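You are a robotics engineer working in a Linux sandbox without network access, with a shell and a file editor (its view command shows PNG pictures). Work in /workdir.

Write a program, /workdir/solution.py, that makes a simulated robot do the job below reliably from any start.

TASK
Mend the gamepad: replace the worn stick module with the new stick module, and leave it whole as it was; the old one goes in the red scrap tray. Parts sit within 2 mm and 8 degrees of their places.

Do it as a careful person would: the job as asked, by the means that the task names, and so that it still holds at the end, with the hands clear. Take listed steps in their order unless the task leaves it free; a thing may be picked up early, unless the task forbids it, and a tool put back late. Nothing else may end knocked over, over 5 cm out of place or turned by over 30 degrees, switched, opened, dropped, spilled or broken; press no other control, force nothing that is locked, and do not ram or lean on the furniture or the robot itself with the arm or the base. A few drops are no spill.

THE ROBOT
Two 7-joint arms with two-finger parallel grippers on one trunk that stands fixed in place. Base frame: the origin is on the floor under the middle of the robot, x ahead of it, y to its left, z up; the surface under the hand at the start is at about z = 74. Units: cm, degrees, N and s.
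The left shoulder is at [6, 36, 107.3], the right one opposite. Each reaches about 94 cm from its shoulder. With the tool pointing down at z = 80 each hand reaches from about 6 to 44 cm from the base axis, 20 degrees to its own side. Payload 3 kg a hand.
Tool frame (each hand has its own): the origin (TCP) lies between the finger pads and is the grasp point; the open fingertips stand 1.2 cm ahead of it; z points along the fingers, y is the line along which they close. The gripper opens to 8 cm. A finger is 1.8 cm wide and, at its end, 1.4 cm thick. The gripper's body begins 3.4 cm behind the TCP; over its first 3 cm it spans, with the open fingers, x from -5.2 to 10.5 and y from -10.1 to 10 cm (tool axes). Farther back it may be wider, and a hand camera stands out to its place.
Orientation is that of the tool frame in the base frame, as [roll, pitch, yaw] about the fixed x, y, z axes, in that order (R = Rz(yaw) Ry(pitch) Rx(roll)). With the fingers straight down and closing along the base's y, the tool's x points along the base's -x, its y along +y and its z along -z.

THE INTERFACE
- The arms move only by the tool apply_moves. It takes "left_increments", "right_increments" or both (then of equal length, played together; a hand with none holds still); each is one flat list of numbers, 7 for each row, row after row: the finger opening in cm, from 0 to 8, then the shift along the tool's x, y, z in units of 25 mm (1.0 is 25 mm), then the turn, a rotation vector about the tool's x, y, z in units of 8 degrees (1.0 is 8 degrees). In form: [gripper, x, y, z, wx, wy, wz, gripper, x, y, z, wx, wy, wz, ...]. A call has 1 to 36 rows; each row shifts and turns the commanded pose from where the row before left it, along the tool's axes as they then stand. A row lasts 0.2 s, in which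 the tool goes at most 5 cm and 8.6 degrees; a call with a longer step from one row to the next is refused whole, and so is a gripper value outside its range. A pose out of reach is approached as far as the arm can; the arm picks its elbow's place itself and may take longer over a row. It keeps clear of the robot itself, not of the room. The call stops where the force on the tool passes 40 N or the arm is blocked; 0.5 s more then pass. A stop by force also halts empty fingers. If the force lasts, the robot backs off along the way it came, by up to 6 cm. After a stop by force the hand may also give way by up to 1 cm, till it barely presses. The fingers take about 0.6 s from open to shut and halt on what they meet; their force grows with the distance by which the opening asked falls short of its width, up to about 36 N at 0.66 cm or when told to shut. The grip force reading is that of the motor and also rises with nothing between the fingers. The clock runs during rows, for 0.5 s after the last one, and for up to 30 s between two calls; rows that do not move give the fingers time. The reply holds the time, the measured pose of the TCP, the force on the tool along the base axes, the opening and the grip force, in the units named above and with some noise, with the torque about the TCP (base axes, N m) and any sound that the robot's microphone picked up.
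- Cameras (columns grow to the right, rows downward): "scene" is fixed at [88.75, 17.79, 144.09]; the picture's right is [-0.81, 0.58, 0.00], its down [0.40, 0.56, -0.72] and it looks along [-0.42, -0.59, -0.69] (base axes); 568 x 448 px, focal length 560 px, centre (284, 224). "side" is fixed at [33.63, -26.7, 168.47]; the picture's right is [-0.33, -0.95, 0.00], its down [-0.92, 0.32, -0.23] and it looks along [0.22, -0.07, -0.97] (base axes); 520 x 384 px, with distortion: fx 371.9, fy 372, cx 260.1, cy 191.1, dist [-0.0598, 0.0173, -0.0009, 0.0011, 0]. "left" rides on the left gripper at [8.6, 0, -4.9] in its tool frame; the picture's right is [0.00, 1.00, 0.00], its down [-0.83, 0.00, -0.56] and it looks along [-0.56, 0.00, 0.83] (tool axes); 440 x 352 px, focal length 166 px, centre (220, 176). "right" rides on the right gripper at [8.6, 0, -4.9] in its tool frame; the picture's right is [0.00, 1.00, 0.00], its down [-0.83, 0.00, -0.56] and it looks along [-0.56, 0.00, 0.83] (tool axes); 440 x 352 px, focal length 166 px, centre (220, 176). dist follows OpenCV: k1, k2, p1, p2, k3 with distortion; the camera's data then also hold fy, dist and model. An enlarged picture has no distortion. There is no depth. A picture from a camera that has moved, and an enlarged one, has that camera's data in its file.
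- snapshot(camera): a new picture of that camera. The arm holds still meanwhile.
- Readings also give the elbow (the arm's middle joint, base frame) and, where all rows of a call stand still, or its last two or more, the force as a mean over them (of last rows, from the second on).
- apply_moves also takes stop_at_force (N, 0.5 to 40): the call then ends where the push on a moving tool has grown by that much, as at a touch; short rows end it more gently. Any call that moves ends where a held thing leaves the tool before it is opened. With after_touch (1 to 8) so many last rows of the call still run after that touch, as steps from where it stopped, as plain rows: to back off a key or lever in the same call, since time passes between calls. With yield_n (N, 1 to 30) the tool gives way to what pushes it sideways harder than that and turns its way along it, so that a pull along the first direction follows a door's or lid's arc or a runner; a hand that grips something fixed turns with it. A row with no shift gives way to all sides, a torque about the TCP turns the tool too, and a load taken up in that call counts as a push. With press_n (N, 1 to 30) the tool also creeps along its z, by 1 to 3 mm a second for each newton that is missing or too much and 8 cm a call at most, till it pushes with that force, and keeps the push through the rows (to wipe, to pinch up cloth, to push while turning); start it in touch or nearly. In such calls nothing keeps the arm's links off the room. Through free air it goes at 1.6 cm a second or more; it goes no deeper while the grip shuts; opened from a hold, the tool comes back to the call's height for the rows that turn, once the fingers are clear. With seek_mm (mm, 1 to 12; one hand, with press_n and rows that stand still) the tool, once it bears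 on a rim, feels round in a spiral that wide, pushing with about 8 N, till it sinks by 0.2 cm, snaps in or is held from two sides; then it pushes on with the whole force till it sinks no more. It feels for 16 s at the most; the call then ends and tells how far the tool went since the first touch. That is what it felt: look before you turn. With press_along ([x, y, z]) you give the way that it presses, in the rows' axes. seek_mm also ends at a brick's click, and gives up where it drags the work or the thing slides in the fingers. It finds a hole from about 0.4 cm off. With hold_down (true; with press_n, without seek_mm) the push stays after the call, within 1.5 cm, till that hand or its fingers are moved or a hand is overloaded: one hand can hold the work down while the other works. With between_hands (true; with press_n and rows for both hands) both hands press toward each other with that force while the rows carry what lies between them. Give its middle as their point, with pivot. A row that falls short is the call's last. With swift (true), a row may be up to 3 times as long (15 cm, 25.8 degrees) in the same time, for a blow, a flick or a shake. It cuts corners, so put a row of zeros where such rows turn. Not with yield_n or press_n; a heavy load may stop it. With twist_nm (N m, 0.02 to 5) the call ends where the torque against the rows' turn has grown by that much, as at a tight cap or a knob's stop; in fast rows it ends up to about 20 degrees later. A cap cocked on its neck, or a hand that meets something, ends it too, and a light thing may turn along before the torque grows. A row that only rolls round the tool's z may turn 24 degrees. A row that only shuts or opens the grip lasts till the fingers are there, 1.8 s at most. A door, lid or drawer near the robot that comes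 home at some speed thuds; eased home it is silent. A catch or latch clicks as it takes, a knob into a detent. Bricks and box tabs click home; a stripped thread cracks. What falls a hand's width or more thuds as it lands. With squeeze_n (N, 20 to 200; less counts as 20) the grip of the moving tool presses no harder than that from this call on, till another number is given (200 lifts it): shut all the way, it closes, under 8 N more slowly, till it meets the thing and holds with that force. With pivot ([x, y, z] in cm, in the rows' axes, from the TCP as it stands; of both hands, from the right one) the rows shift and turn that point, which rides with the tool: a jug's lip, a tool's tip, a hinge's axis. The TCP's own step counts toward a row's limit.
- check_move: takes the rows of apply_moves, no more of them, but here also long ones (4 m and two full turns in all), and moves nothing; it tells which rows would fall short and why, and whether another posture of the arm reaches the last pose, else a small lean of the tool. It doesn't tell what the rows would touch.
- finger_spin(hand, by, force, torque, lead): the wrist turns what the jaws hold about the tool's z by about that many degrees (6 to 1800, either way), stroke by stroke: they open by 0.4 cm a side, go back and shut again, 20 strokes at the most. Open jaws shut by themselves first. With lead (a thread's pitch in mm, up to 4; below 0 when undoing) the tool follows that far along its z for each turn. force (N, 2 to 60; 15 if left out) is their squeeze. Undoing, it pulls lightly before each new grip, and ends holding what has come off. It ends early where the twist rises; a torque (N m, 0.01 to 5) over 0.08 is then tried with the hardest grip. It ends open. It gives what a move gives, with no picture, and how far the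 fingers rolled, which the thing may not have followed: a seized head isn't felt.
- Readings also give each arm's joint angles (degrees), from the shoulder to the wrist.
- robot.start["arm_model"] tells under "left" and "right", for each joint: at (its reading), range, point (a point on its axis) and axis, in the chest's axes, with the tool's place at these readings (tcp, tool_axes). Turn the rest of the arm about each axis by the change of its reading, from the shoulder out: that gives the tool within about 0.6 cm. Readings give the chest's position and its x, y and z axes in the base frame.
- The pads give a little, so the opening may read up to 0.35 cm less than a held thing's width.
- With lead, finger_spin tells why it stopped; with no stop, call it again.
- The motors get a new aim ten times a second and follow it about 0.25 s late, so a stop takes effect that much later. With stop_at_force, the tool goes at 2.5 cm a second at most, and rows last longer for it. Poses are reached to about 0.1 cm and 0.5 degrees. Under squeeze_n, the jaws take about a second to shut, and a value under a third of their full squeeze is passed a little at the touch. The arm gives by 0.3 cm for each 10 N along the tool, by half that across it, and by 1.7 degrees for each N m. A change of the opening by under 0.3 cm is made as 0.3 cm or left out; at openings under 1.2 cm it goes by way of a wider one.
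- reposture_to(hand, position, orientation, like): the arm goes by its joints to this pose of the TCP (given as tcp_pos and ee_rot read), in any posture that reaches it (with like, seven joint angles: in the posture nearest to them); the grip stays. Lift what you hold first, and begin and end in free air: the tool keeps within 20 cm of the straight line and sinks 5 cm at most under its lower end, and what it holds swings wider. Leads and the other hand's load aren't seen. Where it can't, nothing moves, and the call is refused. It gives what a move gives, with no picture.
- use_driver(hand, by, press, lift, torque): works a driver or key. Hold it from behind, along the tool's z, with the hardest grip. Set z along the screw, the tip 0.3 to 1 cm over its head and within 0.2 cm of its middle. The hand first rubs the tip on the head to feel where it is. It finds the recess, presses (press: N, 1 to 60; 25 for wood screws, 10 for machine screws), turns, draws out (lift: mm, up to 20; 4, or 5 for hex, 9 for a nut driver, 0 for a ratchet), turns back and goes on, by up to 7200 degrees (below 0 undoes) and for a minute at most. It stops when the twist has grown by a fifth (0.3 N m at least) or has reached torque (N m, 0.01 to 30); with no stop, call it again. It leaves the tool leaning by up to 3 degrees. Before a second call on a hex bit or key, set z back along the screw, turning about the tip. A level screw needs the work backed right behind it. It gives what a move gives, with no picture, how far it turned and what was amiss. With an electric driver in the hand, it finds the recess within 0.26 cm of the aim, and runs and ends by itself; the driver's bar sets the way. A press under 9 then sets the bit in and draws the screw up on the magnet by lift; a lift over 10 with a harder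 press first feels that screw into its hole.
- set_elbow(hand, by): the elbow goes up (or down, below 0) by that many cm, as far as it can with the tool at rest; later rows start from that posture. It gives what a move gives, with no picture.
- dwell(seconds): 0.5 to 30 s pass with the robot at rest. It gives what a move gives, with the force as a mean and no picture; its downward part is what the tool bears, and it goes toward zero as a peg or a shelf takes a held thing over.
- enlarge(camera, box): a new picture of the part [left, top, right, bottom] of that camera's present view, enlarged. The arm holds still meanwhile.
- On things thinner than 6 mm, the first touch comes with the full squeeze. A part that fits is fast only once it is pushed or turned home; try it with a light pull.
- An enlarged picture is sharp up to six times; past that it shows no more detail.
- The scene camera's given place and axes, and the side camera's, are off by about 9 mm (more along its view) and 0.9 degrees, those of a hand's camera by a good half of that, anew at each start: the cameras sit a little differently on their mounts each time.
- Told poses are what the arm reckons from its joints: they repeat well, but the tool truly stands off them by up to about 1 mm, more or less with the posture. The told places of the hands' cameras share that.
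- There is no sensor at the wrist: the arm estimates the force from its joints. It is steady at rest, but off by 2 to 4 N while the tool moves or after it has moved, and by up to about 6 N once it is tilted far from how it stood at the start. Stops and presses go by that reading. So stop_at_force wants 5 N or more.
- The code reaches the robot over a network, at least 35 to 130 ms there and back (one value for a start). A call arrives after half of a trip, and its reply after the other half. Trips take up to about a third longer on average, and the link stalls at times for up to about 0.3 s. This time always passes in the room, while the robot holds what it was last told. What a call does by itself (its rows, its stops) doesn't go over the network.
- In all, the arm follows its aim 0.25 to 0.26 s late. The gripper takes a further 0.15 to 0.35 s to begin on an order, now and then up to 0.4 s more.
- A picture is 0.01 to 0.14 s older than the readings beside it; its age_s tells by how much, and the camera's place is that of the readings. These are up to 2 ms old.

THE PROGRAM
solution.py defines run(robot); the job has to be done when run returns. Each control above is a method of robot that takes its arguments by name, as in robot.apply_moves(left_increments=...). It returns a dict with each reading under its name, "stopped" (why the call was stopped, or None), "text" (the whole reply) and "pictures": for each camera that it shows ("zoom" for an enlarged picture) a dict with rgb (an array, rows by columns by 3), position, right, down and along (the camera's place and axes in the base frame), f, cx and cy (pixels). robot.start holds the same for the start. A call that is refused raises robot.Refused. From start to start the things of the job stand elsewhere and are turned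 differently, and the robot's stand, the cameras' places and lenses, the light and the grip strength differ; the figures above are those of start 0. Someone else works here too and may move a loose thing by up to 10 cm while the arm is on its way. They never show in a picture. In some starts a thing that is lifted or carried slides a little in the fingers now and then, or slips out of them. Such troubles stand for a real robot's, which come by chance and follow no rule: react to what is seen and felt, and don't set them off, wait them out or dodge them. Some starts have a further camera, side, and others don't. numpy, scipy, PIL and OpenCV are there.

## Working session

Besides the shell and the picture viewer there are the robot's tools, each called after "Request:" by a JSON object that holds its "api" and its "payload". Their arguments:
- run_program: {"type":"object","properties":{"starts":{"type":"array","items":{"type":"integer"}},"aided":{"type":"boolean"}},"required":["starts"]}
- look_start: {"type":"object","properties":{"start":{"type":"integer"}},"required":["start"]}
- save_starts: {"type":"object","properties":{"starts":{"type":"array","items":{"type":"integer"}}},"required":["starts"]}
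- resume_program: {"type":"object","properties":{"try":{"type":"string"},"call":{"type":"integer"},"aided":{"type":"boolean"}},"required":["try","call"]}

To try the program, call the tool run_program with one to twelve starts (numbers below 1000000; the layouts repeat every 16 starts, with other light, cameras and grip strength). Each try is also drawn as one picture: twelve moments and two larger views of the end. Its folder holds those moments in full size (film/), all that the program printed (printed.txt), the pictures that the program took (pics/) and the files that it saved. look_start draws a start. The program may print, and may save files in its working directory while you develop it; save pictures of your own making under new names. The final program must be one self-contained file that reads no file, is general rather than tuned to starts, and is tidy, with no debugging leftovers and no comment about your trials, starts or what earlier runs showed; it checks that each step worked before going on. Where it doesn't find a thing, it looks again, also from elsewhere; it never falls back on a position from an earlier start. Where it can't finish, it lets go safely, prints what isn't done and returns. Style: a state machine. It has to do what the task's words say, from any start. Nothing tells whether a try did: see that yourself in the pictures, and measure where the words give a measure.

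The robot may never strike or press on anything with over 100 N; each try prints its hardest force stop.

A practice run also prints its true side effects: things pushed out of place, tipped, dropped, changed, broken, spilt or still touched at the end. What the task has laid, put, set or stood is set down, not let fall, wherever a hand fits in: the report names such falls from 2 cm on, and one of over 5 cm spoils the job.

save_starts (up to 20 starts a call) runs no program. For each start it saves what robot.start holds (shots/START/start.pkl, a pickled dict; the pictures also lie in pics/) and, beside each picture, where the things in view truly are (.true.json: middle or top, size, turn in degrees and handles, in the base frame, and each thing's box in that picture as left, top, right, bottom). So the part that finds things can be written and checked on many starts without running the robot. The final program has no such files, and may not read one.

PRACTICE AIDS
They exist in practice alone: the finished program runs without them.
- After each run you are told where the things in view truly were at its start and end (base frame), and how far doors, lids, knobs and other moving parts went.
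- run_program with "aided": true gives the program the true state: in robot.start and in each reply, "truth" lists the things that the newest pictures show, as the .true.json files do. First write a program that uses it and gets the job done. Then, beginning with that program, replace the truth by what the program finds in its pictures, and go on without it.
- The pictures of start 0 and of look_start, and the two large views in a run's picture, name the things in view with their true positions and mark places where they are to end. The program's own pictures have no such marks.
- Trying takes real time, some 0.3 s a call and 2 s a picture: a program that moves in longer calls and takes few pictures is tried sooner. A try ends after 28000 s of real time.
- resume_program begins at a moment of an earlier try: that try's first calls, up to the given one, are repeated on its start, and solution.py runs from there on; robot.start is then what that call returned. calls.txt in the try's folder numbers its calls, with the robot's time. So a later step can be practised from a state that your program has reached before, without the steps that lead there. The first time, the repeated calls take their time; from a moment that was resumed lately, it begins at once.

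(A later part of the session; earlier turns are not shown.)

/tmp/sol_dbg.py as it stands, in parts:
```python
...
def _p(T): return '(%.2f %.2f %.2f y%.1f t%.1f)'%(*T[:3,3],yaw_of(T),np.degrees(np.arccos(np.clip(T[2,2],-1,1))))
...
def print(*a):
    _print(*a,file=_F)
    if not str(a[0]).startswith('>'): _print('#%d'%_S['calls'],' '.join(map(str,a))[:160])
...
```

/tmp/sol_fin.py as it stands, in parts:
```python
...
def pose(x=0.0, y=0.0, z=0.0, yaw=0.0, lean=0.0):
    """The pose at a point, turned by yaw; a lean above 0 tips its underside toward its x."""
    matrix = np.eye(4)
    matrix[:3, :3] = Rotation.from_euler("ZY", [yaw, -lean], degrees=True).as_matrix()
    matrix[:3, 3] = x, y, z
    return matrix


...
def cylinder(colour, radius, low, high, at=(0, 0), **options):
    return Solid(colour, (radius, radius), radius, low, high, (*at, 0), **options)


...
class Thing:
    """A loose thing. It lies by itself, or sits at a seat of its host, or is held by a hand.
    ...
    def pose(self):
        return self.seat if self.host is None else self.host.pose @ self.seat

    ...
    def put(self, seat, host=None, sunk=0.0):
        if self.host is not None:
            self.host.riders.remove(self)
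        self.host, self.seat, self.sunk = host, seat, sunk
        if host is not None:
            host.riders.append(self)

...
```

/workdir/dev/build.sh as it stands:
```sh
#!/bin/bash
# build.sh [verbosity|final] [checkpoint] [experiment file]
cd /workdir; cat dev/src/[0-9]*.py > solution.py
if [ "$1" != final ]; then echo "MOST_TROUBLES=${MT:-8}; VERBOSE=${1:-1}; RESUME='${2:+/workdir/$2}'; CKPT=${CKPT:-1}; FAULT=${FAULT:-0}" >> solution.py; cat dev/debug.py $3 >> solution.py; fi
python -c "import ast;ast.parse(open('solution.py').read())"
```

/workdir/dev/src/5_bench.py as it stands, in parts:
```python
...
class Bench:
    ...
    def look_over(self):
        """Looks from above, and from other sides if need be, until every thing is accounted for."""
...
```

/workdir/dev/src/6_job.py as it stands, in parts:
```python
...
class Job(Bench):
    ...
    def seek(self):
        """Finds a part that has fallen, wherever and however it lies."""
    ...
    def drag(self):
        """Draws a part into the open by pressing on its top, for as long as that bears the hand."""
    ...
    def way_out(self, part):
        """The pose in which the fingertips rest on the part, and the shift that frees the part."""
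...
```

```bash
cd /workdir; grep -v "^   f[0-9]* fit \(gamepad\|holder\|scrap\)\|blobs" runs/134_start319/log.txt | cut -c1-170
```

```text
> take_up right cap #708 t832 elb 99
   f75 fit right cap (70.24 -34.23 74.09 y-93.0 t0.0) d [0.02 0.04 0.  ] [ 0.  0. -0.] right 0.99 all 0.99 T[-0.1  0.  -0. ] y-151.0 t0 
> park right cap #724 t853 elb 19
   f76 HAND right cap (70.28 -34.30 75.25 y-93.0 t1.5) d [0.02 0.08 0.01] [ 1.5 -0.1 -0. ] right 0.92 all 0.92 T[-0.2 -0.  -0.1] y-151.0 t1 
   f77 fit right cap (62.70 -37.39 74.09 y-48.0 t0.0) d [-0.03 -0.1   0.  ] [0. 0. 0.] right 1.00 all 1.00 T[-0.1  0.1 -0. ] y-106.0 t0 
> take_stock right cap #739 t872 elb 14
> take_up right cap #752 t887 elb 14
   f78 fit right cap (62.72 -37.37 74.09 y-48.0 t0.0) d [-0.    0.03  0.  ] [ 0.  0. -0.] right 1.00 all 1.00 T[-0.1  0.1 -0. ] y-106.0 t0 
> fit right cap #768 t909 elb 14
   f80 HAND right cap (51.94 -34.86 79.12 y-92.7 t0.3) d [ 0.  0. -0.] [ 0. -0. -0.] right 1.00 all 1.00 T[-0.1  0.1 -0.1] y-151.0 t0 
   #781 r [51.96, -34.9, 79.21] [180.0, 0.3, -92.7] F [1.1, 1.3, 3.1] w 1.76 E [ 24 -33 134]  {} stopped in row 12 (right hand): TOUCH
   #782 r [51.96, -34.89, 79.09] [-179.9, 0.3, -92.7] F [-3.6, 0.9, 17.9] w 1.76 E [ 24 -33 134]  {'press_n': 20.0} heard: snap
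> take_stock right cap #787 t932 elb 14
> return_pad right cap #799 t947 elb 14
> take_stock right cap #823 t979 elb 14
> inspect right cap #833 t990 elb 14
> withdraw right cap #849 t1007 elb 14
```

```bash
cd /workdir; grep -H "^> drag" runs/*/log.txt | cut -c1-110 | tail -30
```

```text
runs/080_start1001/log.txt:> drag  #596 t842 elb 25
runs/080_start1001/log.txt:> drag  #631 t897 elb 25
runs/110_start123/log.txt:> drag right cap #550 t775 elb 19
runs/110_start123/log.txt:> drag right cap #586 t850 elb 19
runs/110_start123/log.txt:> drag right cap #621 t900 elb 19
runs/110_start123/log.txt:> drag right cap #656 t975 elb 19
runs/110_start123/log.txt:> drag right cap #691 t1026 elb 19
runs/110_start123/log.txt:> drag right cap #726 t1076 elb 19
runs/110_start123/log.txt:> drag right cap #761 t1126 elb 19
runs/111_start132/log.txt:> drag faceplate #605 t864 elb 14
runs/111_start132/log.txt:> drag faceplate #663 t954 elb 14
runs/111_start132/log.txt:> drag faceplate #721 t1043 elb 14
runs/111_start132/log.txt:> drag faceplate #761 t1106 elb 14
runs/111_start132/log.txt:> drag faceplate #805 t1166 elb 14
runs/111_start132/log.txt:> drag faceplate #864 t1256 elb 14
runs/111_start132/log.txt:> drag faceplate #921 t1344 elb 14
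runs/111_start132/log.txt:> drag faceplate #976 t1430 elb 14
runs/111_start132/log.txt:> drag faceplate #1034 t1520 elb 14
runs/111_start132/log.txt:> drag faceplate #1093 t1611 elb 14
runs/112_start132/log.txt:> drag faceplate #603 t862 elb 20
runs/112_start132/log.txt:> drag faceplate #661 t955 elb 20
runs/112_start132/log.txt:> drag faceplate #720 t1047 elb 20
runs/112_start132/log.txt:> drag faceplate #779 t1138 elb 20
runs/112_start132/log.txt:> drag faceplate #834 t1228 elb 20
runs/112_start132/log.txt:> drag faceplate #890 t1318 elb 20
runs/112_start132/log.txt:> drag faceplate #948 t1410 elb 20
runs/112_start132/log.txt:> drag faceplate #1005 t1503 elb 20
runs/112_start132/log.txt:> drag faceplate #1063 t1598 elb 20
runs/124_start15013/log.txt:> drag right cap #209 t277 elb 21
runs/133_start319/log.txt:> drag right cap #708 t832 elb 99
```

```bash
cd /workdir; grep "^> " runs/124_start5007/log.txt | sed -n 12,22p; cat > dev/exp/e92.py <<'EOF'


def experiment(job):
    job.look_over()
    for part in job.covers:
        job.part, job.lost = part, None
        thing = Thing("obstacle", [cylinder("grey", 0.5, 0.0, 0.3)], 0)
        thing.put(part.pose @ pose(0.0, 1.0 + (2.7 if part is job.plate else 1.2)))
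        job.felt = [thing]
        before = part.pose
        try:
            at, shift = job.way_out(part)
            print('plan', part.name, _p(before), shift[:2, 3], 'tip', _p(at))
            job.drag()
        except Trouble as t:
            print('trouble', t); continue
        print('thought', _p(part.pose))
        job.felt = []
        state = job.seek()
        print('found', _p(part.pose), state.__name__)
EOF
dev/build.sh 1 runs/124_start5007/ck_275.pkl dev/exp/e92.py
```

```text
> take_stock left cap #167 t223 elb 13
> take_off direction disc #173 t231 elb 13
> park direction disc #205 t282 elb 13
> take_stock direction disc #215 t295 elb 13
> take_off faceplate #223 t305 elb 13
> park faceplate #255 t357 elb 13
> take_stock faceplate #264 t371 elb 13
> tell_worn  #275 t384 elb 13
> take_stock  #282 t392 elb 13
> take_off worn module #288 t399 elb 13
> scrap worn module #319 t448 elb 13
```

Request:
{"api": "resume_program", "payload": {"try": "runs/124_start5007", "call": 275, "aided": true}}

```text
start 5007: the program ran to its end; ended at 672 s after 211 calls; force stops 0; side effects: none; picture: runs/135_start5007/film.png
truly, at the start (base frame, cm): gamepad shell middle [51.7, -30.6, 75.9], turned -117.0 degrees; stick module middle [57.0, -14.7, 76.0], turned -91.0 degrees; faceplate middle [53.4, -31.5, 76.8], turned -117.0 degrees; thumb cap middle [53.5, -29.4, 78.1], turned -117.0 degrees; thumb cap middle [51.7, -32.7, 78.1], turned -117.0 degrees; direction disc middle [56.2, -27.5, 77.7], turned -117.0 degrees; red scrap tray top [45.0, -9.5, 74.4], turned 90.0 degrees; wiring chart middle [79.4, 21.5, 92.8], turned -90.0 degrees; pink parts holder middle [57.0, -14.7, 74.5], turned -91.0 degrees; blue plug middle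 [47.4, 2.6, 74.6], turned -90.0 degrees; blue plug middle [47.4, 7.4, 74.6], turned -90.0 degrees; orange plug middle [47.4, 13.6, 74.5], turned -90.0 degrees; red scrap tray middle [45.0, -9.5, 75.0], turned -90.0 degrees; orange plug middle [47.4, 18.4, 74.5], turned -90.0 degrees; gamepad leaflet middle [81.3, -29.8, 87.3], turned -93.0 degrees; green plug middle [47.7, 24.6, 74.6], turned -90.0 degrees
truly, at the end (base frame, cm): gamepad shell middle [51.5, -33.1, 75.9], turned -92.0 degrees; stick module middle [57.0, -14.7, 76.0], turned -91.0 degrees; stick module middle [52.5, -35.0, 76.8], turned -92.0 degrees; faceplate middle [37.9, -34.2, 74.6], turned -91.0 degrees; thumb cap middle [48.5, -20.6, 74.9], turned -92.0 degrees; thumb cap middle [61.6, -36.3, 74.9], turned -47.0 degrees; direction disc middle [60.7, -22.5, 74.4], turned -92.0 degrees; worn stick module middle [52.6, -31.2, 76.8], turned -92.0 degrees; red scrap tray top [45.0, -9.5, 74.4], turned 90.0 degrees; red scrap tray middle [45.0, -9.5, 75.0], turned -90.0 degrees; pink parts holder middle [57.0, -14.7, 74.5], turned -91.0 degrees; green lead middle [36.2, 27.0, 74.3]; lens brush middle [37.0, 49.0, 78.4], turned -90.0 degrees; orange lead middle [36.2, 16.0, 74.3]; green plug middle [47.7, 29.4, 74.6], turned -90.0 degrees; green plug middle [47.7, 24.6, 74.6], turned -90.0 degrees
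#277 plan right cap (61.56 -33.43 74.03 y-46.9 t0.0) [ 0. -3.] tip (61.56 -33.43 76.23 y-0.0 t0.0)
#294 thought (61.56 -36.43 74.03 y-46.9 t0.0)
#341 found (61.64 -36.26 74.03 y-46.9 t0.0) choose
#341 plan left cap (51.21 -20.65 74.03 y-91.9 t0.0) [-3.  0.] tip (51.21 -20.65 76.23 y0.0 t0.0)
#351 thought (48.21 -20.65 74.03 y-91.9 t0.0)
#386 found (48.47 -20.63 74.03 y-91.9 t0.0) choose
#386 plan direction disc (61.79 -23.78 74.03 y-91.7 t0.0) [-1.5  1.5] tip (61.79 -23.78 75.82 y-0.0 t0.0)
#398 thought (60.29 -22.28 74.03 y-91.7 t0.0)
#434 found (60.68 -22.48 74.03 y-91.7 t0.0) choose
#434 plan faceplate (39.95 -33.24 74.03 y-91.3 t0.0) [-3.  -1.5] tip (39.95 -33.24 75.88 y-0.0 t0.0)
#448 thought (36.95 -34.74 74.03 y-91.3 t0.0)
#486 found (37.88 -34.23 74.03 y-90.9 t0.0) choose
```

```bash
cd /workdir; cp -r dev/src dev/src_v5; FAULT=0.02 MT=10 dev/build.sh 1
```

```text
(no output)
```

Request:
{"api": "run_program", "payload": {"starts": [330,331,332,333,334,335,336,337,338,339,340,341], "aided": true}}

```text
start 330: the program ran to its end; ended at 1078 s after 799 calls; force stops 0; side effects: none; picture: runs/136_start330/film.png
truly, at the start (base frame, cm): gamepad shell middle [69.0, -42.3, 75.9], turned -21.0 degrees; stick module middle [78.5, -17.3, 76.0], turned -90.0 degrees; faceplate middle [69.7, -40.5, 76.8], turned -21.0 degrees; thumb cap middle [67.6, -40.6, 78.1], turned -21.0 degrees; thumb cap middle [71.2, -42.0, 78.1], turned -21.0 degrees; direction disc middle [65.4, -38.2, 77.7], turned -21.0 degrees; red scrap tray top [65.0, -14.5, 74.4], turned 90.0 degrees; blue lead middle [56.2, 0.0, 74.3]; orange lead middle [56.2, 11.0, 74.3]; blue plug middle [67.4, -2.4, 74.6], turned -90.0 degrees; red scrap tray middle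 [65.0, -14.5, 75.0], turned -90.0 degrees; blue plug middle [67.4, 2.4, 74.6], turned -90.0 degrees; orange plug middle [67.4, 8.6, 74.5], turned -90.0 degrees; green lead middle [56.2, 22.0, 74.3]; orange plug middle [67.4, 13.4, 74.5], turned -90.0 degrees
truly, at the end (base frame, cm): gamepad shell middle [68.9, -42.9, 75.9], turned -22.0 degrees; stick module middle [67.5, -41.2, 76.8], turned -22.0 degrees; faceplate middle [69.6, -41.1, 76.8], turned -22.0 degrees; thumb cap middle [67.5, -41.2, 78.1], turned 42.0 degrees; thumb cap middle [71.0, -42.6, 78.1], turned -38.0 degrees; direction disc middle [65.4, -38.7, 77.7], turned -22.0 degrees; worn stick module middle [65.0, -14.4, 75.8], turned -124.0 degrees; red scrap tray top [65.0, -14.5, 74.4], turned 90.0 degrees; pink parts holder middle [78.5, -17.3, 74.5], turned -90.0 degrees; gamepad leaflet middle [101.8, -33.1, 87.3], turned -85.0 degrees; red scrap tray middle [65.0, -14.5, 75.0], turned -90.0 degrees; lens brush middle [57.0, 44.0, 78.4], turned -90.0 degrees; green lead middle [56.2, 22.0, 74.3]
#525 FAULT left cap (61.64 -31.30 78.65 y-93.5 t0.3) pad (62.38 -33.22 74.04 y-93.5 t0.0)
#527 fit: the left cap has slipped
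#527 LOST left cap (61.59 -31.30 78.62 y-93.5 t0.5) pad (62.38 -33.22 74.04 y-93.5 t0.0)
#694 fit: the right cap has shifted in the fingers
end; elbow gap 19; cpu 45

start 331: the program ran to its end; ended at 972 s after 730 calls; force stops 0; side effects: none; picture: runs/136_start331/film.png
truly, at the start (base frame, cm): gamepad shell middle [62.6, -32.9, 75.9], turned -39.0 degrees; stick module middle [65.4, -15.4, 76.0], turned -74.0 degrees; faceplate middle [63.9, -31.4, 76.8], turned -39.0 degrees; thumb cap middle [61.9, -30.8, 78.1], turned -39.0 degrees; thumb cap middle [64.8, -33.3, 78.1], turned -39.0 degrees; direction disc middle [60.6, -27.8, 77.7], turned -39.0 degrees; red scrap tray top [53.2, -14.4, 74.4], turned 83.0 degrees; blue plug middle [57.4, 2.6, 74.6], turned -90.0 degrees; blue lead middle [46.2, 5.0, 74.3]; blue plug middle [57.4, 7.4, 74.6], turned -90.0 degrees; red scrap tray middle [53.2, -14.4, 75.0], turned -97.0 degrees; orange plug middle [57.4, 13.6, 74.5], turned -90.0 degrees; pink parts holder middle [65.4, -15.4, 74.5], turned -74.0 degrees; orange lead middle [46.2, 16.0, 74.3]; orange plug middle [57.4, 18.4, 74.5], turned -90.0 degrees; green plug middle [57.7, 24.6, 74.6], turned -90.0 degrees
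truly, at the end (base frame, cm): gamepad shell middle [62.0, -32.5, 75.9], turned -42.0 degrees; stick module middle [61.3, -30.5, 76.8], turned -42.0 degrees; faceplate middle [63.3, -31.0, 76.8], turned -42.0 degrees; thumb cap middle [61.3, -30.5, 78.1], turned -42.0 degrees; thumb cap middle [64.1, -33.0, 78.1], turned -42.0 degrees; direction disc middle [60.1, -27.4, 77.7], turned -42.0 degrees; worn stick module middle [53.1, -14.3, 75.8], turned -92.0 degrees; red scrap tray top [53.2, -14.4, 74.4], turned 83.0 degrees; pink parts holder middle [65.4, -15.4, 74.5], turned -74.0 degrees; red scrap tray middle [53.2, -14.4, 75.0], turned -97.0 degrees; gamepad leaflet middle [90.0, -23.4, 87.3], turned -96.0 degrees; green lead middle [46.2, 27.0, 74.3]; lens brush middle [47.0, 49.0, 78.4], turned -90.0 degrees; orange lead middle [46.2, 16.0, 74.3]; small spray bottle middle [54.0, 49.5, 79.3], turned -90.0 degrees; green plug middle [57.7, 29.4, 74.6], turned -90.0 degrees
#473 FAULT direction disc (59.85 -22.15 78.68 y-92.1 t0.0) pad (55.82 -35.46 74.04 y-93.0 t0.0)
#475 fit: the direction disc has slipped
#475 LOST direction disc (56.72 -30.65 78.55 y-92.8 t0.2) pad (55.82 -35.46 74.04 y-93.0 t0.0)
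#695 return_pad: the gamepad has slipped
#695 LOST gamepad (63.43 -31.24 75.56 y-40.6 t0.2) pad (63.43 -31.24 75.56 y-40.6 t0.2)
end; elbow gap 16; cpu 39

start 332: the program ran to its end; ended at 1139 s after 847 calls; force stops 1, the hardest at 40 N; side effects: none; picture: runs/136_start332/film.png
truly, at the start (base frame, cm): gamepad shell middle [59.3, -24.1, 75.9], turned -97.0 degrees; stick module middle [48.1, -5.4, 76.0], turned -119.0 degrees; faceplate middle [61.3, -24.3, 76.8], turned -97.0 degrees; thumb cap middle [60.6, -22.3, 78.1], turned -97.0 degrees; thumb cap middle [60.2, -26.1, 78.1], turned -97.0 degrees; direction disc middle [62.4, -19.6, 77.7], turned -97.0 degrees; red scrap tray top [42.9, -28.2, 74.4], turned -121.0 degrees; blue plug middle [47.4, 7.4, 74.6], turned -90.0 degrees; blue plug middle [47.4, 2.6, 74.6], turned -90.0 degrees; red scrap tray middle [42.9, -28.2, 75.0], turned 59.0 degrees; orange plug middle [47.4, 13.6, 74.5], turned -90.0 degrees; pink parts holder middle [48.1, -5.4, 74.5], turned -119.0 degrees; blue lead middle [36.2, 5.0, 74.3]; orange plug middle [47.4, 18.4, 74.5], turned -90.0 degrees; orange lead middle [36.2, 16.0, 74.3]; green plug middle [47.7, 24.6, 74.6], turned -90.0 degrees
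truly, at the end (base frame, cm): gamepad shell middle [59.2, -24.2, 75.9], turned -96.0 degrees; stick module middle [60.5, -22.4, 76.8], turned -96.0 degrees; faceplate middle [61.2, -24.4, 76.8], turned -96.0 degrees; thumb cap middle [60.5, -22.4, 78.1], turned -96.0 degrees; thumb cap middle [60.1, -26.2, 78.1], turned -96.0 degrees; direction disc middle [62.3, -19.7, 77.7], turned -97.0 degrees; worn stick module middle [42.9, -28.1, 75.8], turned -91.0 degrees; red scrap tray top [42.9, -28.2, 74.4], turned -121.0 degrees; gamepad leaflet middle [80.2, -29.0, 87.3], turned -91.0 degrees; red scrap tray middle [42.9, -28.2, 75.0], turned 59.0 degrees; green lead middle [36.2, 27.0, 74.3]; pink parts holder middle [48.1, -5.4, 74.5], turned -119.0 degrees; orange lead middle [36.2, 16.0, 74.3]; green plug middle [47.7, 29.4, 74.6], turned -90.0 degrees; green plug middle [47.7, 24.6, 74.6], turned -90.0 degrees; small spray bottle middle [44.0, 49.5, 79.3], turned -90.0 degrees
#402 FAULT new module (48.11 -5.42 75.83 y-118.6 t0.0) pad (55.18 -27.34 74.03 y-91.3 t0.0)
#404 fit: the new module has slipped
#404 LOST new module (48.08 -5.43 77.05 y-118.6 t0.0) pad (55.18 -27.34 74.03 y-91.3 t0.0)
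#571 FAULT faceplate (37.08 -16.84 79.07 y-0.9 t0.1) pad (55.03 -27.21 74.03 y-91.6 t0.0)
#573 fit: the faceplate has slipped
#573 LOST faceplate (43.28 -17.56 79.11 y-32.5 t0.0) pad (55.03 -27.21 74.03 y-91.6 t0.0)
end; elbow gap 16; cpu 50

start 333: the program ran to its end; ended at 1005 s after 717 calls; force stops 0; side effects: none; picture: runs/136_start333/film.png
truly, at the start (base frame, cm): gamepad shell middle [42.2, -33.7, 75.9], turned -98.0 degrees; stick module middle [44.3, -15.0, 76.0], turned -115.0 degrees; faceplate middle [44.2, -34.0, 76.8], turned -98.0 degrees; thumb cap middle [43.6, -32.0, 78.1], turned -98.0 degrees; thumb cap middle [43.1, -35.8, 78.1], turned -98.0 degrees; direction disc middle [45.4, -29.3, 77.7], turned -98.0 degrees; red scrap tray top [57.4, -23.0, 74.4], turned 83.0 degrees; pink parts holder middle [44.3, -15.0, 74.5], turned -115.0 degrees; blue plug middle [47.4, 2.6, 74.6], turned -90.0 degrees; blue plug middle [47.4, 7.4, 74.6], turned -90.0 degrees; blue lead middle [36.2, 5.0, 74.3]; red scrap tray middle [57.4, -23.0, 75.0], turned -97.0 degrees; orange plug middle [47.4, 13.6, 74.5], turned -90.0 degrees; orange plug middle [47.4, 18.4, 74.5], turned -90.0 degrees; orange lead middle [36.2, 16.0, 74.3]; gamepad leaflet middle [77.9, -26.6, 87.3], turned -94.0 degrees
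truly, at the end (base frame, cm): gamepad shell middle [42.3, -33.8, 75.9], turned -99.0 degrees; stick module middle [43.7, -32.1, 76.8], turned -98.0 degrees; faceplate middle [44.3, -34.1, 76.8], turned -99.0 degrees; thumb cap middle [43.7, -32.1, 78.1], turned -99.0 degrees; thumb cap middle [43.1, -35.8, 78.1], turned -98.0 degrees; direction disc middle [45.6, -29.4, 77.7], turned -99.0 degrees; worn stick module middle [57.4, -22.9, 75.8], turned -98.0 degrees; red scrap tray top [57.4, -23.0, 74.4], turned 83.0 degrees; red scrap tray middle [57.4, -23.0, 75.0], turned -97.0 degrees; pink parts holder middle [44.3, -15.0, 74.5], turned -115.0 degrees; green lead middle [36.2, 27.0, 74.3]; lens brush middle [37.0, 49.0, 78.4], turned -90.0 degrees; orange lead middle [36.2, 16.0, 74.3]; green plug middle [47.7, 29.4, 74.6], turned -90.0 degrees; green plug middle [47.7, 24.6, 74.6], turned -90.0 degrees; small spray bottle middle [44.0, 49.5, 79.3], turned -90.0 degrees
#143 take_off: the left cap did not come off
#188 take_off: the left cap did not come off
end; elbow gap 16; cpu 35

start 334: the program ran to its end; ended at 935 s after 708 calls; force stops 0; side effects: none; picture: runs/136_start334/film.png
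truly, at the start (base frame, cm): gamepad shell middle [72.4, -28.4, 75.9], turned -89.0 degrees; stick module middle [63.0, -12.0, 76.0], turned -93.0 degrees; faceplate middle [74.4, -28.4, 76.8], turned -89.0 degrees; thumb cap middle [73.4, -26.5, 78.1], turned -89.0 degrees; thumb cap middle [73.5, -30.3, 78.1], turned -89.0 degrees; direction disc middle [74.9, -23.6, 77.7], turned -89.0 degrees; red scrap tray top [56.4, -23.2, 74.4], turned 159.0 degrees; blue plug middle [57.4, 2.4, 74.6], turned -90.0 degrees; blue plug middle [57.4, -2.4, 74.6], turned -90.0 degrees; orange plug middle [57.4, 8.6, 74.5], turned -90.0 degrees; wiring chart middle [89.4, 16.5, 92.8], turned -90.0 degrees; pink parts holder middle [63.0, -12.0, 74.5], turned -93.0 degrees; orange plug middle [57.4, 13.4, 74.5], turned -90.0 degrees; green plug middle [57.7, 19.6, 74.6], turned -90.0 degrees; red scrap tray middle [56.4, -23.2, 75.0], turned -21.0 degrees; blue lead middle [46.2, 0.0, 74.3]
truly, at the end (base frame, cm): gamepad shell middle [72.2, -28.6, 75.9], turned -90.0 degrees; stick module middle [73.3, -26.7, 76.8], turned -90.0 degrees; faceplate middle [74.2, -28.6, 76.8], turned -90.0 degrees; thumb cap middle [73.3, -26.7, 78.1], turned -90.0 degrees; thumb cap middle [73.3, -30.5, 78.1], turned -99.0 degrees; direction disc middle [74.8, -23.8, 77.7], turned -90.0 degrees; worn stick module middle [56.4, -23.2, 75.8], turned -91.0 degrees; red scrap tray top [56.4, -23.2, 74.4], turned 159.0 degrees; gamepad leaflet middle [92.3, -31.9, 87.3], turned -88.0 degrees; red scrap tray middle [56.4, -23.2, 75.0], turned -21.0 degrees; pink parts holder middle [63.0, -12.0, 74.5], turned -93.0 degrees; green lead middle [46.2, 22.0, 74.3]; blue plug middle [57.4, -2.4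, 74.6], turned -90.0 degrees; small spray bottle middle [54.0, 44.5, 79.3], turned -90.0 degrees; orange lead middle [46.2, 11.0, 74.3]; green plug middle [57.7, 24.4, 74.6], turned -90.0 degrees
end; elbow gap 20; cpu 37

start 335: the program ran to its end; ended at 1351 s after 978 calls; force stops 1, the hardest at 40 N; side effects: none; picture: runs/136_start335/film.png
truly, at the start (base frame, cm): gamepad shell middle [51.7, -30.5, 75.9], turned -117.0 degrees; stick module middle [57.0, -14.7, 76.0], turned -91.0 degrees; faceplate middle [53.4, -31.4, 76.8], turned -117.0 degrees; thumb cap middle [53.5, -29.3, 78.1], turned -117.0 degrees; thumb cap middle [51.8, -32.7, 78.1], turned -117.0 degrees; direction disc middle [56.2, -27.5, 77.7], turned -117.0 degrees; red scrap tray top [45.0, -9.5, 74.4], turned 90.0 degrees; blue plug middle [47.4, 2.6, 74.6], turned -90.0 degrees; blue plug middle [47.4, 7.4, 74.6], turned -90.0 degrees; red scrap tray middle [45.0, -9.5, 75.0], turned -90.0 degrees; orange plug middle [47.4, 13.6, 74.5], turned -90.0 degrees; pink parts holder middle [57.0, -14.7, 74.5], turned -91.0 degrees; blue lead middle [36.2, 5.0, 74.3]; orange plug middle [47.4, 18.4, 74.5], turned -90.0 degrees; wiring chart middle [79.4, 21.5, 92.8], turned -90.0 degrees; orange lead middle [36.2, 16.0, 74.3]
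truly, at the end (base frame, cm): gamepad shell middle [51.9, -30.7, 75.9], turned -119.0 degrees; stick module middle [53.8, -29.6, 76.8], turned -119.0 degrees; faceplate middle [53.7, -31.7, 76.8], turned -119.0 degrees; thumb cap middle [53.8, -29.6, 78.1], turned -119.0 degrees; thumb cap middle [52.0, -32.9, 78.1], turned -119.0 degrees; direction disc middle [56.6, -27.8, 77.7], turned -119.0 degrees; worn stick module middle [44.9, -9.4, 75.8], turned -122.0 degrees; red scrap tray top [45.0, -9.5, 74.4], turned 90.0 degrees; pink parts holder middle [57.0, -14.7, 74.5], turned -91.0 degrees; gamepad leaflet middle [81.3, -29.8, 87.3], turned -93.0 degrees; green lead middle [36.2, 27.0, 74.3]; red scrap tray middle [45.0, -9.5, 75.0], turned -90.0 degrees; lens brush middle [37.0, 49.0, 78.4], turned -90.0 degrees; orange lead middle [36.2, 16.0, 74.3]; green plug middle [47.7, 29.4, 74.6], turned -90.0 degrees; small spray bottle middle [44.0, 49.5, 79.3], turned -90.0 degrees
#453 FAULT faceplate (53.54 -32.88 78.61 y-94.2 t0.3) pad (53.56 -32.88 74.01 y-94.1 t0.0)
#455 fit: the faceplate has slipped
#455 LOST faceplate (53.61 -32.86 78.59 y-94.2 t0.5) pad (53.56 -32.88 74.01 y-94.1 t0.0)
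#574 fit: the faceplate has slipped
#574 LOST faceplate (45.34 -26.79 78.99 y-75.2 t0.4) pad (53.50 -32.84 74.01 y-93.8 t0.0)
#634 FAULT faceplate (44.78 -26.90 79.02 y-79.3 t0.2) pad (53.51 -32.84 74.01 y-93.7 t0.0)
#636 fit: the faceplate has slipped
#636 LOST faceplate (53.98 -24.93 79.00 y-93.9 t0.5) pad (53.51 -32.84 74.01 y-93.7 t0.0)
end; elbow gap 16; cpu 70

start 336: the program ran to its end; ended at 849 s after 658 calls; force stops 0; side effects: none; picture: runs/136_start336/film.png
truly, at the start (base frame, cm): gamepad shell middle [48.5, -26.6, 75.9], turned -104.0 degrees; stick module middle [60.9, -18.2, 76.0], turned -112.0 degrees; faceplate middle [50.5, -27.1, 76.8], turned -104.0 degrees; thumb cap middle [50.0, -25.0, 78.1], turned -104.0 degrees; thumb cap middle [49.1, -28.7, 78.1], turned -104.0 degrees; direction disc middle [52.2, -22.6, 77.7], turned -104.0 degrees; red scrap tray top [65.8, -31.8, 74.4], turned 56.0 degrees; blue lead middle [41.2, 0.0, 74.3]; blue plug middle [52.4, -2.4, 74.6], turned -90.0 degrees; blue plug middle [52.4, 2.4, 74.6], turned -90.0 degrees; orange lead middle [41.2, 11.0, 74.3]; orange plug middle [52.4, 8.6, 74.5], turned -90.0 degrees; orange plug middle [52.4, 13.4, 74.5], turned -90.0 degrees; pink parts holder middle [60.9, -18.2, 74.5], turned -112.0 degrees; red scrap tray middle [65.8, -31.8, 75.0], turned -124.0 degrees; green plug middle [52.7, 19.6, 74.6], turned -90.0 degrees
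truly, at the end (base frame, cm): gamepad shell middle [48.9, -26.6, 75.9], turned -105.0 degrees; stick module middle [50.4, -25.1, 76.8], turned -104.0 degrees; faceplate middle [50.8, -27.1, 76.8], turned -105.0 degrees; thumb cap middle [50.4, -25.1, 78.1], turned -104.0 degrees; thumb cap middle [49.5, -28.7, 78.1], turned -105.0 degrees; direction disc middle [52.6, -22.6, 77.7], turned -105.0 degrees; worn stick module middle [65.7, -31.9, 75.8], turned -92.0 degrees; red scrap tray top [65.8, -31.8, 74.4], turned 56.0 degrees; pink parts holder middle [60.9, -18.2, 74.5], turned -112.0 degrees; red scrap tray middle [65.8, -31.8, 75.0], turned -124.0 degrees; lens brush middle [42.0, 44.0, 78.4], turned -90.0 degrees; blue plug middle [52.4, -2.4, 74.6], turned -90.0 degrees; green lead middle [41.2, 22.0, 74.3]; gamepad leaflet middle [84.6, -31.9, 87.3], turned -94.0 degrees; small spray bottle middle [49.0, 44.5, 79.3], turned -90.0 degrees; blue lead middle [41.2, 0.0, 74.3]
end; elbow gap 20; cpu 35

start 337: the program ran to its end; ended at 758 s after 571 calls; force stops 0; side effects: none; picture: runs/136_start337/film.png
truly, at the start (base frame, cm): gamepad shell middle [57.9, -29.5, 75.9], turned -93.0 degrees; stick module middle [74.2, -14.2, 76.0], turned -85.0 degrees; faceplate middle [59.9, -29.6, 76.8], turned -93.0 degrees; thumb cap middle [59.1, -27.7, 78.1], turned -93.0 degrees; thumb cap middle [58.9, -31.4, 78.1], turned -93.0 degrees; direction disc middle [60.8, -24.8, 77.7], turned -93.0 degrees; red scrap tray top [55.0, -9.5, 74.4], turned 90.0 degrees; blue plug middle [57.4, 2.6, 74.6], turned -90.0 degrees; red scrap tray middle [55.0, -9.5, 75.0], turned -90.0 degrees; blue plug middle [57.4, 7.4, 74.6],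 turned -90.0 degrees; blue lead middle [46.2, 5.0, 74.3]; orange plug middle [57.4, 13.6, 74.5], turned -90.0 degrees; pink parts holder middle [74.2, -14.2, 74.5], turned -85.0 degrees; orange plug middle [57.4, 18.4, 74.5], turned -90.0 degrees; orange lead middle [46.2, 16.0, 74.3]; green plug middle [57.7, 24.6, 74.6], turned -90.0 degrees
truly, at the end (base frame, cm): gamepad shell middle [57.8, -29.5, 75.9], turned -94.0 degrees; stick module middle [59.0, -27.7, 76.8], turned -94.0 degrees; faceplate middle [59.8, -29.7, 76.8], turned -94.0 degrees; thumb cap middle [59.0, -27.7, 78.1], turned -84.0 degrees; thumb cap middle [58.7, -31.5, 78.1], turned -94.0 degrees; direction disc middle [60.7, -24.9, 77.7], turned -94.0 degrees; worn stick module middle [55.2, -9.4, 75.8], turned -124.0 degrees; red scrap tray top [55.0, -9.5, 74.4], turned 90.0 degrees; red scrap tray middle [55.0, -9.5, 75.0], turned -90.0 degrees; pink parts holder middle [74.2, -14.2, 74.5], turned -85.0 degrees; gamepad leaflet middle [90.8, -28.9, 87.3], turned -98.0 degrees; green lead middle [46.2, 27.0, 74.3]; lens brush middle [47.0, 49.0, 78.4], turned -90.0 degrees; orange lead middle [46.2, 16.0, 74.3]; blue plug middle [57.4, 2.6, 74.6], turned -90.0 degrees; small spray bottle middle [54.0, 49.5, 79.3], turned -90.0 degrees
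end; elbow gap 17; cpu 30

start 338: the program ran to its end; ended at 909 s after 680 calls; force stops 0; side effects: none; picture: runs/136_start338/film.png
truly, at the start (base frame, cm): gamepad shell middle [60.4, -31.9, 75.9], turned -108.0 degrees; stick module middle [64.2, -17.3, 76.0], turned -109.0 degrees; faceplate middle [62.3, -32.5, 76.8], turned -108.0 degrees; thumb cap middle [62.1, -30.4, 78.1], turned -108.0 degrees; thumb cap middle [60.8, -34.0, 78.1], turned -108.0 degrees; direction disc middle [64.4, -28.1, 77.7], turned -108.0 degrees; red scrap tray top [52.0, -13.0, 74.4], turned 16.0 degrees; red scrap tray middle [52.0, -13.0, 75.0], turned -164.0 degrees; blue plug middle [52.4, 2.6, 74.6], turned -90.0 degrees; blue lead middle [41.2, 5.0, 74.3]; blue plug middle [52.4, 7.4, 74.6], turned -90.0 degrees; pink parts holder middle [64.2, -17.3, 74.5], turned -109.0 degrees; orange plug middle [52.4, 13.6, 74.5], turned -90.0 degrees; orange lead middle [41.2, 16.0, 74.3]; orange plug middle [52.4, 18.4, 74.5], turned -90.0 degrees; green plug middle [52.7, 24.6, 74.6], turned -90.0 degrees
truly, at the end (base frame, cm): gamepad shell middle [60.9, -32.5, 75.9], turned -110.0 degrees; stick module middle [62.5, -31.1, 76.8], turned -109.0 degrees; faceplate middle [62.7, -33.2, 76.8], turned -110.0 degrees; thumb cap middle [62.5, -31.1, 78.1], turned -110.0 degrees; thumb cap middle [61.2, -34.7, 78.1], turned -110.0 degrees; direction disc middle [64.9, -28.9, 77.7], turned -109.0 degrees; worn stick module middle [52.1, -12.9, 75.8], turned -92.0 degrees; red scrap tray top [52.0, -13.0, 74.4], turned 16.0 degrees; pink parts holder middle [64.1, -17.3, 74.5], turned -109.0 degrees; gamepad leaflet middle [86.9, -27.4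, 87.3], turned -94.0 degrees; red scrap tray middle [52.0, -13.0, 75.0], turned -164.0 degrees; green lead middle [41.2, 27.0, 74.3]; lens brush middle [42.0, 49.0, 78.4], turned -90.0 degrees; orange lead middle [41.2, 16.0, 74.3]; small spray bottle middle [49.0, 49.5, 79.3], turned -90.0 degrees; green plug middle [52.7, 29.4, 74.6], turned -90.0 degrees
end; elbow gap 16; cpu 35

start 339: the program ran to its end; ended at 1240 s after 883 calls; force stops 0; side effects: none; picture: runs/136_start339/film.png
truly, at the start (base frame, cm): gamepad shell middle [67.4, -40.4, 75.9], turned -100.0 degrees; stick module middle [71.1, -18.0, 76.0], turned -96.0 degrees; faceplate middle [69.4, -40.7, 76.8], turned -100.0 degrees; thumb cap middle [68.8, -38.7, 78.1], turned -100.0 degrees; thumb cap middle [68.1, -42.4, 78.1], turned -100.0 degrees; direction disc middle [70.8, -36.1, 77.7], turned -100.0 degrees; red scrap tray top [59.5, -19.1, 74.4], turned -149.0 degrees; blue lead middle [51.2, 0.0, 74.3]; blue plug middle [62.4, -2.4, 74.6], turned -90.0 degrees; red scrap tray middle [59.5, -19.1, 75.0], turned 31.0 degrees; blue plug middle [62.4, 2.4, 74.6], turned -90.0 degrees; orange lead middle [51.2, 11.0, 74.3]; orange plug middle [62.4, 8.6, 74.5], turned -90.0 degrees; pink parts holder middle [71.1, -18.0, 74.5], turned -96.0 degrees; orange plug middle [62.4, 13.4, 74.5], turned -90.0 degrees; green lead middle [51.2, 22.0, 74.3]
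truly, at the end (base frame, cm): gamepad shell middle [67.5, -40.5, 75.9], turned -101.0 degrees; stick module middle [68.9, -38.8, 76.8], turned -100.0 degrees; faceplate middle [69.4, -40.9, 76.8], turned -101.0 degrees; thumb cap middle [68.9, -38.8, 78.1], turned -101.0 degrees; thumb cap middle [68.2, -42.5, 78.1], turned -101.0 degrees; direction disc middle [70.9, -36.3, 77.7], turned -82.0 degrees; worn stick module middle [59.5, -19.0, 75.8], turned -99.0 degrees; red scrap tray top [59.5, -19.1, 74.4], turned -149.0 degrees; gamepad leaflet middle [87.5, -35.8, 87.3], turned -91.0 degrees; pink parts holder middle [71.1, -18.0, 74.5], turned -96.0 degrees; red scrap tray middle [59.5, -19.1, 75.0], turned 31.0 degrees; lens brush middle [52.0, 44.0, 78.4], turned -90.0 degrees; green lead middle [51.2, 22.0, 74.3]; small spray bottle middle [59.0, 44.5, 79.3], turned -90.0 degrees; orange lead middle [51.2, 11.0, 74.3]; blue plug middle [62.4, -2.4, 74.6], turned -90.0 degrees
#540 FAULT direction disc (59.06 -31.36 78.31 y-100.8 t0.3) pad (57.59 -35.94 74.10 y-100.6 t0.0)
#542 fit: the direction disc has slipped
#542 LOST direction disc (59.09 -31.30 78.32 y-100.7 t0.3) pad (57.59 -35.94 74.10 y-100.6 t0.0)
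#746 FAULT right cap (47.24 -34.93 75.32 y-54.2 t0.0) pad (57.62 -35.94 74.10 y-100.7 t0.0)
#748 fit: the right cap has slipped
#748 LOST right cap (47.20 -34.92 79.05 y-54.2 t0.0) pad (57.62 -35.94 74.10 y-100.7 t0.0)
end; elbow gap 21; cpu 48

start 340: the program ran to its end; ended at 1190 s after 876 calls; force stops 0; side effects: none; picture: runs/136_start340/film.png
truly, at the start (base frame, cm): gamepad shell middle [49.1, -36.5, 75.9], turned -90.0 degrees; stick module middle [55.1, -14.4, 76.0], turned -103.0 degrees; faceplate middle [51.1, -36.5, 76.8], turned -90.0 degrees; thumb cap middle [50.2, -34.6, 78.1], turned -90.0 degrees; thumb cap middle [50.2, -38.4, 78.1], turned -90.0 degrees; direction disc middle [51.7, -31.7, 77.7], turned -90.0 degrees; red scrap tray top [45.0, -9.5, 74.4], turned 90.0 degrees; pink parts holder middle [55.1, -14.4, 74.5], turned -103.0 degrees; blue plug middle [47.4, 2.6, 74.6], turned -90.0 degrees; wiring chart middle [79.4, 21.5, 92.8], turned -90.0 degrees; red scrap tray middle [45.0, -9.5, 75.0], turned -90.0 degrees; blue plug middle [47.4, 7.4, 74.6], turned -90.0 degrees; orange plug middle [47.4, 13.6, 74.5], turned -90.0 degrees; gamepad leaflet middle [82.1, -28.2, 87.3], turned -97.0 degrees; orange plug middle [47.4, 18.4, 74.5], turned -90.0 degrees; blue lead middle [36.2, 5.0, 74.3]
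truly, at the end (base frame, cm): gamepad shell middle [48.8, -36.1, 75.9], turned -89.0 degrees; stick module middle [49.9, -34.2, 76.8], turned -89.0 degrees; faceplate middle [50.8, -36.0, 76.8], turned -90.0 degrees; thumb cap middle [49.9, -34.2, 78.1], turned -55.0 degrees; thumb cap middle [49.9, -38.0, 78.1], turned -90.0 degrees; direction disc middle [51.4, -31.2, 77.7], turned -90.0 degrees; worn stick module middle [45.1, -9.4, 75.8], turned -121.0 degrees; red scrap tray top [45.0, -9.5, 74.4], turned 90.0 degrees; pink parts holder middle [55.1, -14.4, 74.5], turned -103.0 degrees; green lead middle [36.2, 27.0, 74.3]; lens brush middle [37.0, 49.0, 78.4], turned -90.0 degrees; gamepad leaflet middle [82.1, -28.2, 87.3], turned -97.0 degrees; orange lead middle [36.2, 16.0, 74.3]; green plug middle [47.7, 29.4, 74.6], turned -90.0 degrees; red scrap tray middle [45.0, -9.5, 75.0], turned -90.0 degrees; green plug middle [47.7, 24.6, 74.6], turned -90.0 degrees
#151 take_off: the left cap did not come off
#450 FAULT new module (49.95 -34.77 76.56 y-90.5 t0.2) pad (50.89 -36.67 74.00 y-90.3 t0.0)
#458 fit: the new module did not find its seat
#659 FAULT left cap (49.95 -34.14 78.67 y-89.8 t0.1) pad (50.84 -36.06 74.00 y-89.7 t0.0)
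#661 fit: the left cap has slipped
#661 LOST left cap (49.92 -34.11 78.55 y-89.7 t0.3) pad (50.84 -36.06 74.00 y-89.7 t0.0)
end; elbow gap 16; cpu 43

start 341: the program ran to its end; ended at 1339 s after 954 calls; force stops 0; side effects: none; picture: runs/136_start341/film.png
truly, at the start (base frame, cm): gamepad shell middle [68.8, -41.3, 75.9], turned -117.0 degrees; stick module middle [77.6, -25.7, 76.0], turned -71.0 degrees; faceplate middle [70.6, -42.3, 76.8], turned -117.0 degrees; thumb cap middle [70.6, -40.1, 78.1], turned -117.0 degrees; thumb cap middle [68.9, -43.5, 78.1], turned -117.0 degrees; direction disc middle [73.3, -38.2, 77.7], turned -117.0 degrees; red scrap tray top [56.0, -24.2, 74.4], turned 54.0 degrees; blue lead middle [51.2, 0.0, 74.3]; red scrap tray middle [56.0, -24.2, 75.0], turned -126.0 degrees; orange lead middle [51.2, 11.0, 74.3]; blue plug middle [62.4, -2.4, 74.6], turned -90.0 degrees; blue plug middle [62.4, 2.4, 74.6], turned -90.0 degrees; orange plug middle [62.4, 8.6, 74.5], turned -90.0 degrees; orange plug middle [62.4, 13.4, 74.5], turned -90.0 degrees; green lead middle [51.2, 22.0, 74.3]
truly, at the end (base frame, cm): gamepad shell middle [68.6, -41.2, 75.9], turned -117.0 degrees; stick module middle [70.5, -40.0, 76.8], turned -117.0 degrees; faceplate middle [70.4, -42.1, 76.8], turned -117.0 degrees; thumb cap middle [70.5, -40.0, 78.1], turned -49.0 degrees; thumb cap middle [68.8, -43.4, 78.1], turned -117.0 degrees; direction disc middle [73.1, -38.1, 77.7], turned -117.0 degrees; worn stick module middle [55.9, -24.2, 75.8], turned -93.0 degrees; red scrap tray top [56.0, -24.2, 74.4], turned 54.0 degrees; gamepad leaflet middle [95.2, -33.9, 87.3], turned -98.0 degrees; pink parts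 holder middle [77.6, -25.7, 74.5], turned -71.0 degrees; red scrap tray middle [56.0, -24.2, 75.0], turned -126.0 degrees; lens brush middle [52.0, 44.0, 78.4], turned -90.0 degrees; green lead middle [51.2, 22.0, 74.3]; small spray bottle middle [59.0, 44.5, 79.3], turned -90.0 degrees; orange lead middle [51.2, 11.0, 74.3]
#177 FAULT left cap (50.24 -38.67 79.02 y-92.1 t0.4) pad (51.08 -40.65 74.03 y-92.1 t0.0)
#179 park: the left cap has slipped
#179 LOST left cap (48.88 -31.30 79.03 y-92.1 t0.2) pad (51.08 -40.65 74.03 y-92.1 t0.0)
end; elbow gap 19; cpu 51
```

```bash
cd /workdir; ls dev dev/src; grep -n "40 N\|passed its limit" runs/136_start33[25]/log.txt | head -20; cat dev/build.sh
```

```text
dev:
base.py
build.sh
ck.py
cols.py
debug.py
drop.sh
ed.py
exp
final_v1.py
final_v2.py
final_v3.py
final_v4.py
fit0.py
fit1.py
lay.py
m94.png
mont.py
o.png
off.py
probe_disc.py
round_check.png
sheet.png
sheet.py
src
src_before_v4
src_pre_clean
src_v2b
src_v5
sum.sh
t1.py
t10.py
t11.py
t12.py
t13.py
t14.py
t2.py
t3.py
t4.py
t5.py
t6.py
t7.py
t8.py
t9.py
top.py
v.png
verdict.py
view.jpg
wrist.py

dev/src:
1_models.py
2_vision.py
3_room.py
4_hands.py
5_bench.py
6_job.py
runs/136_start332/log.txt:3:   #34 r [35.06, -21.95, 75.23] [180.0, -0.2, -179.7] F [1.4, -0.3, 0.2] w 2.0 E [ 22 -28 135]  {} stopped in row 12 (right hand): the force on the tool passed its limit at 40 N (the readings are from after the stop)
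runs/136_start335/log.txt:3:   #33 r [40.26, -26.0, 75.21] [179.9, 0.0, -179.9] F [-0.9, 0.3, 2.1] w 1.98 E [ 24 -31 134]  {} stopped in row 11 (right hand): the force on the tool passed its limit at 40 N (the readings are from after the stop)
#!/bin/bash
# build.sh [verbosity|final] [checkpoint] [experiment file]
cd /workdir; cat dev/src/[0-9]*.py > solution.py
if [ "$1" != final ]; then echo "MOST_TROUBLES=${MT:-8}; VERBOSE=${1:-1}; RESUME='${2:+/workdir/$2}'; CKPT=${CKPT:-1}; FAULT=${FAULT:-0}" >> solution.py; cat dev/debug.py $3 >> solution.py; fi
python -c "import ast;ast.parse(open('solution.py').read())"
```

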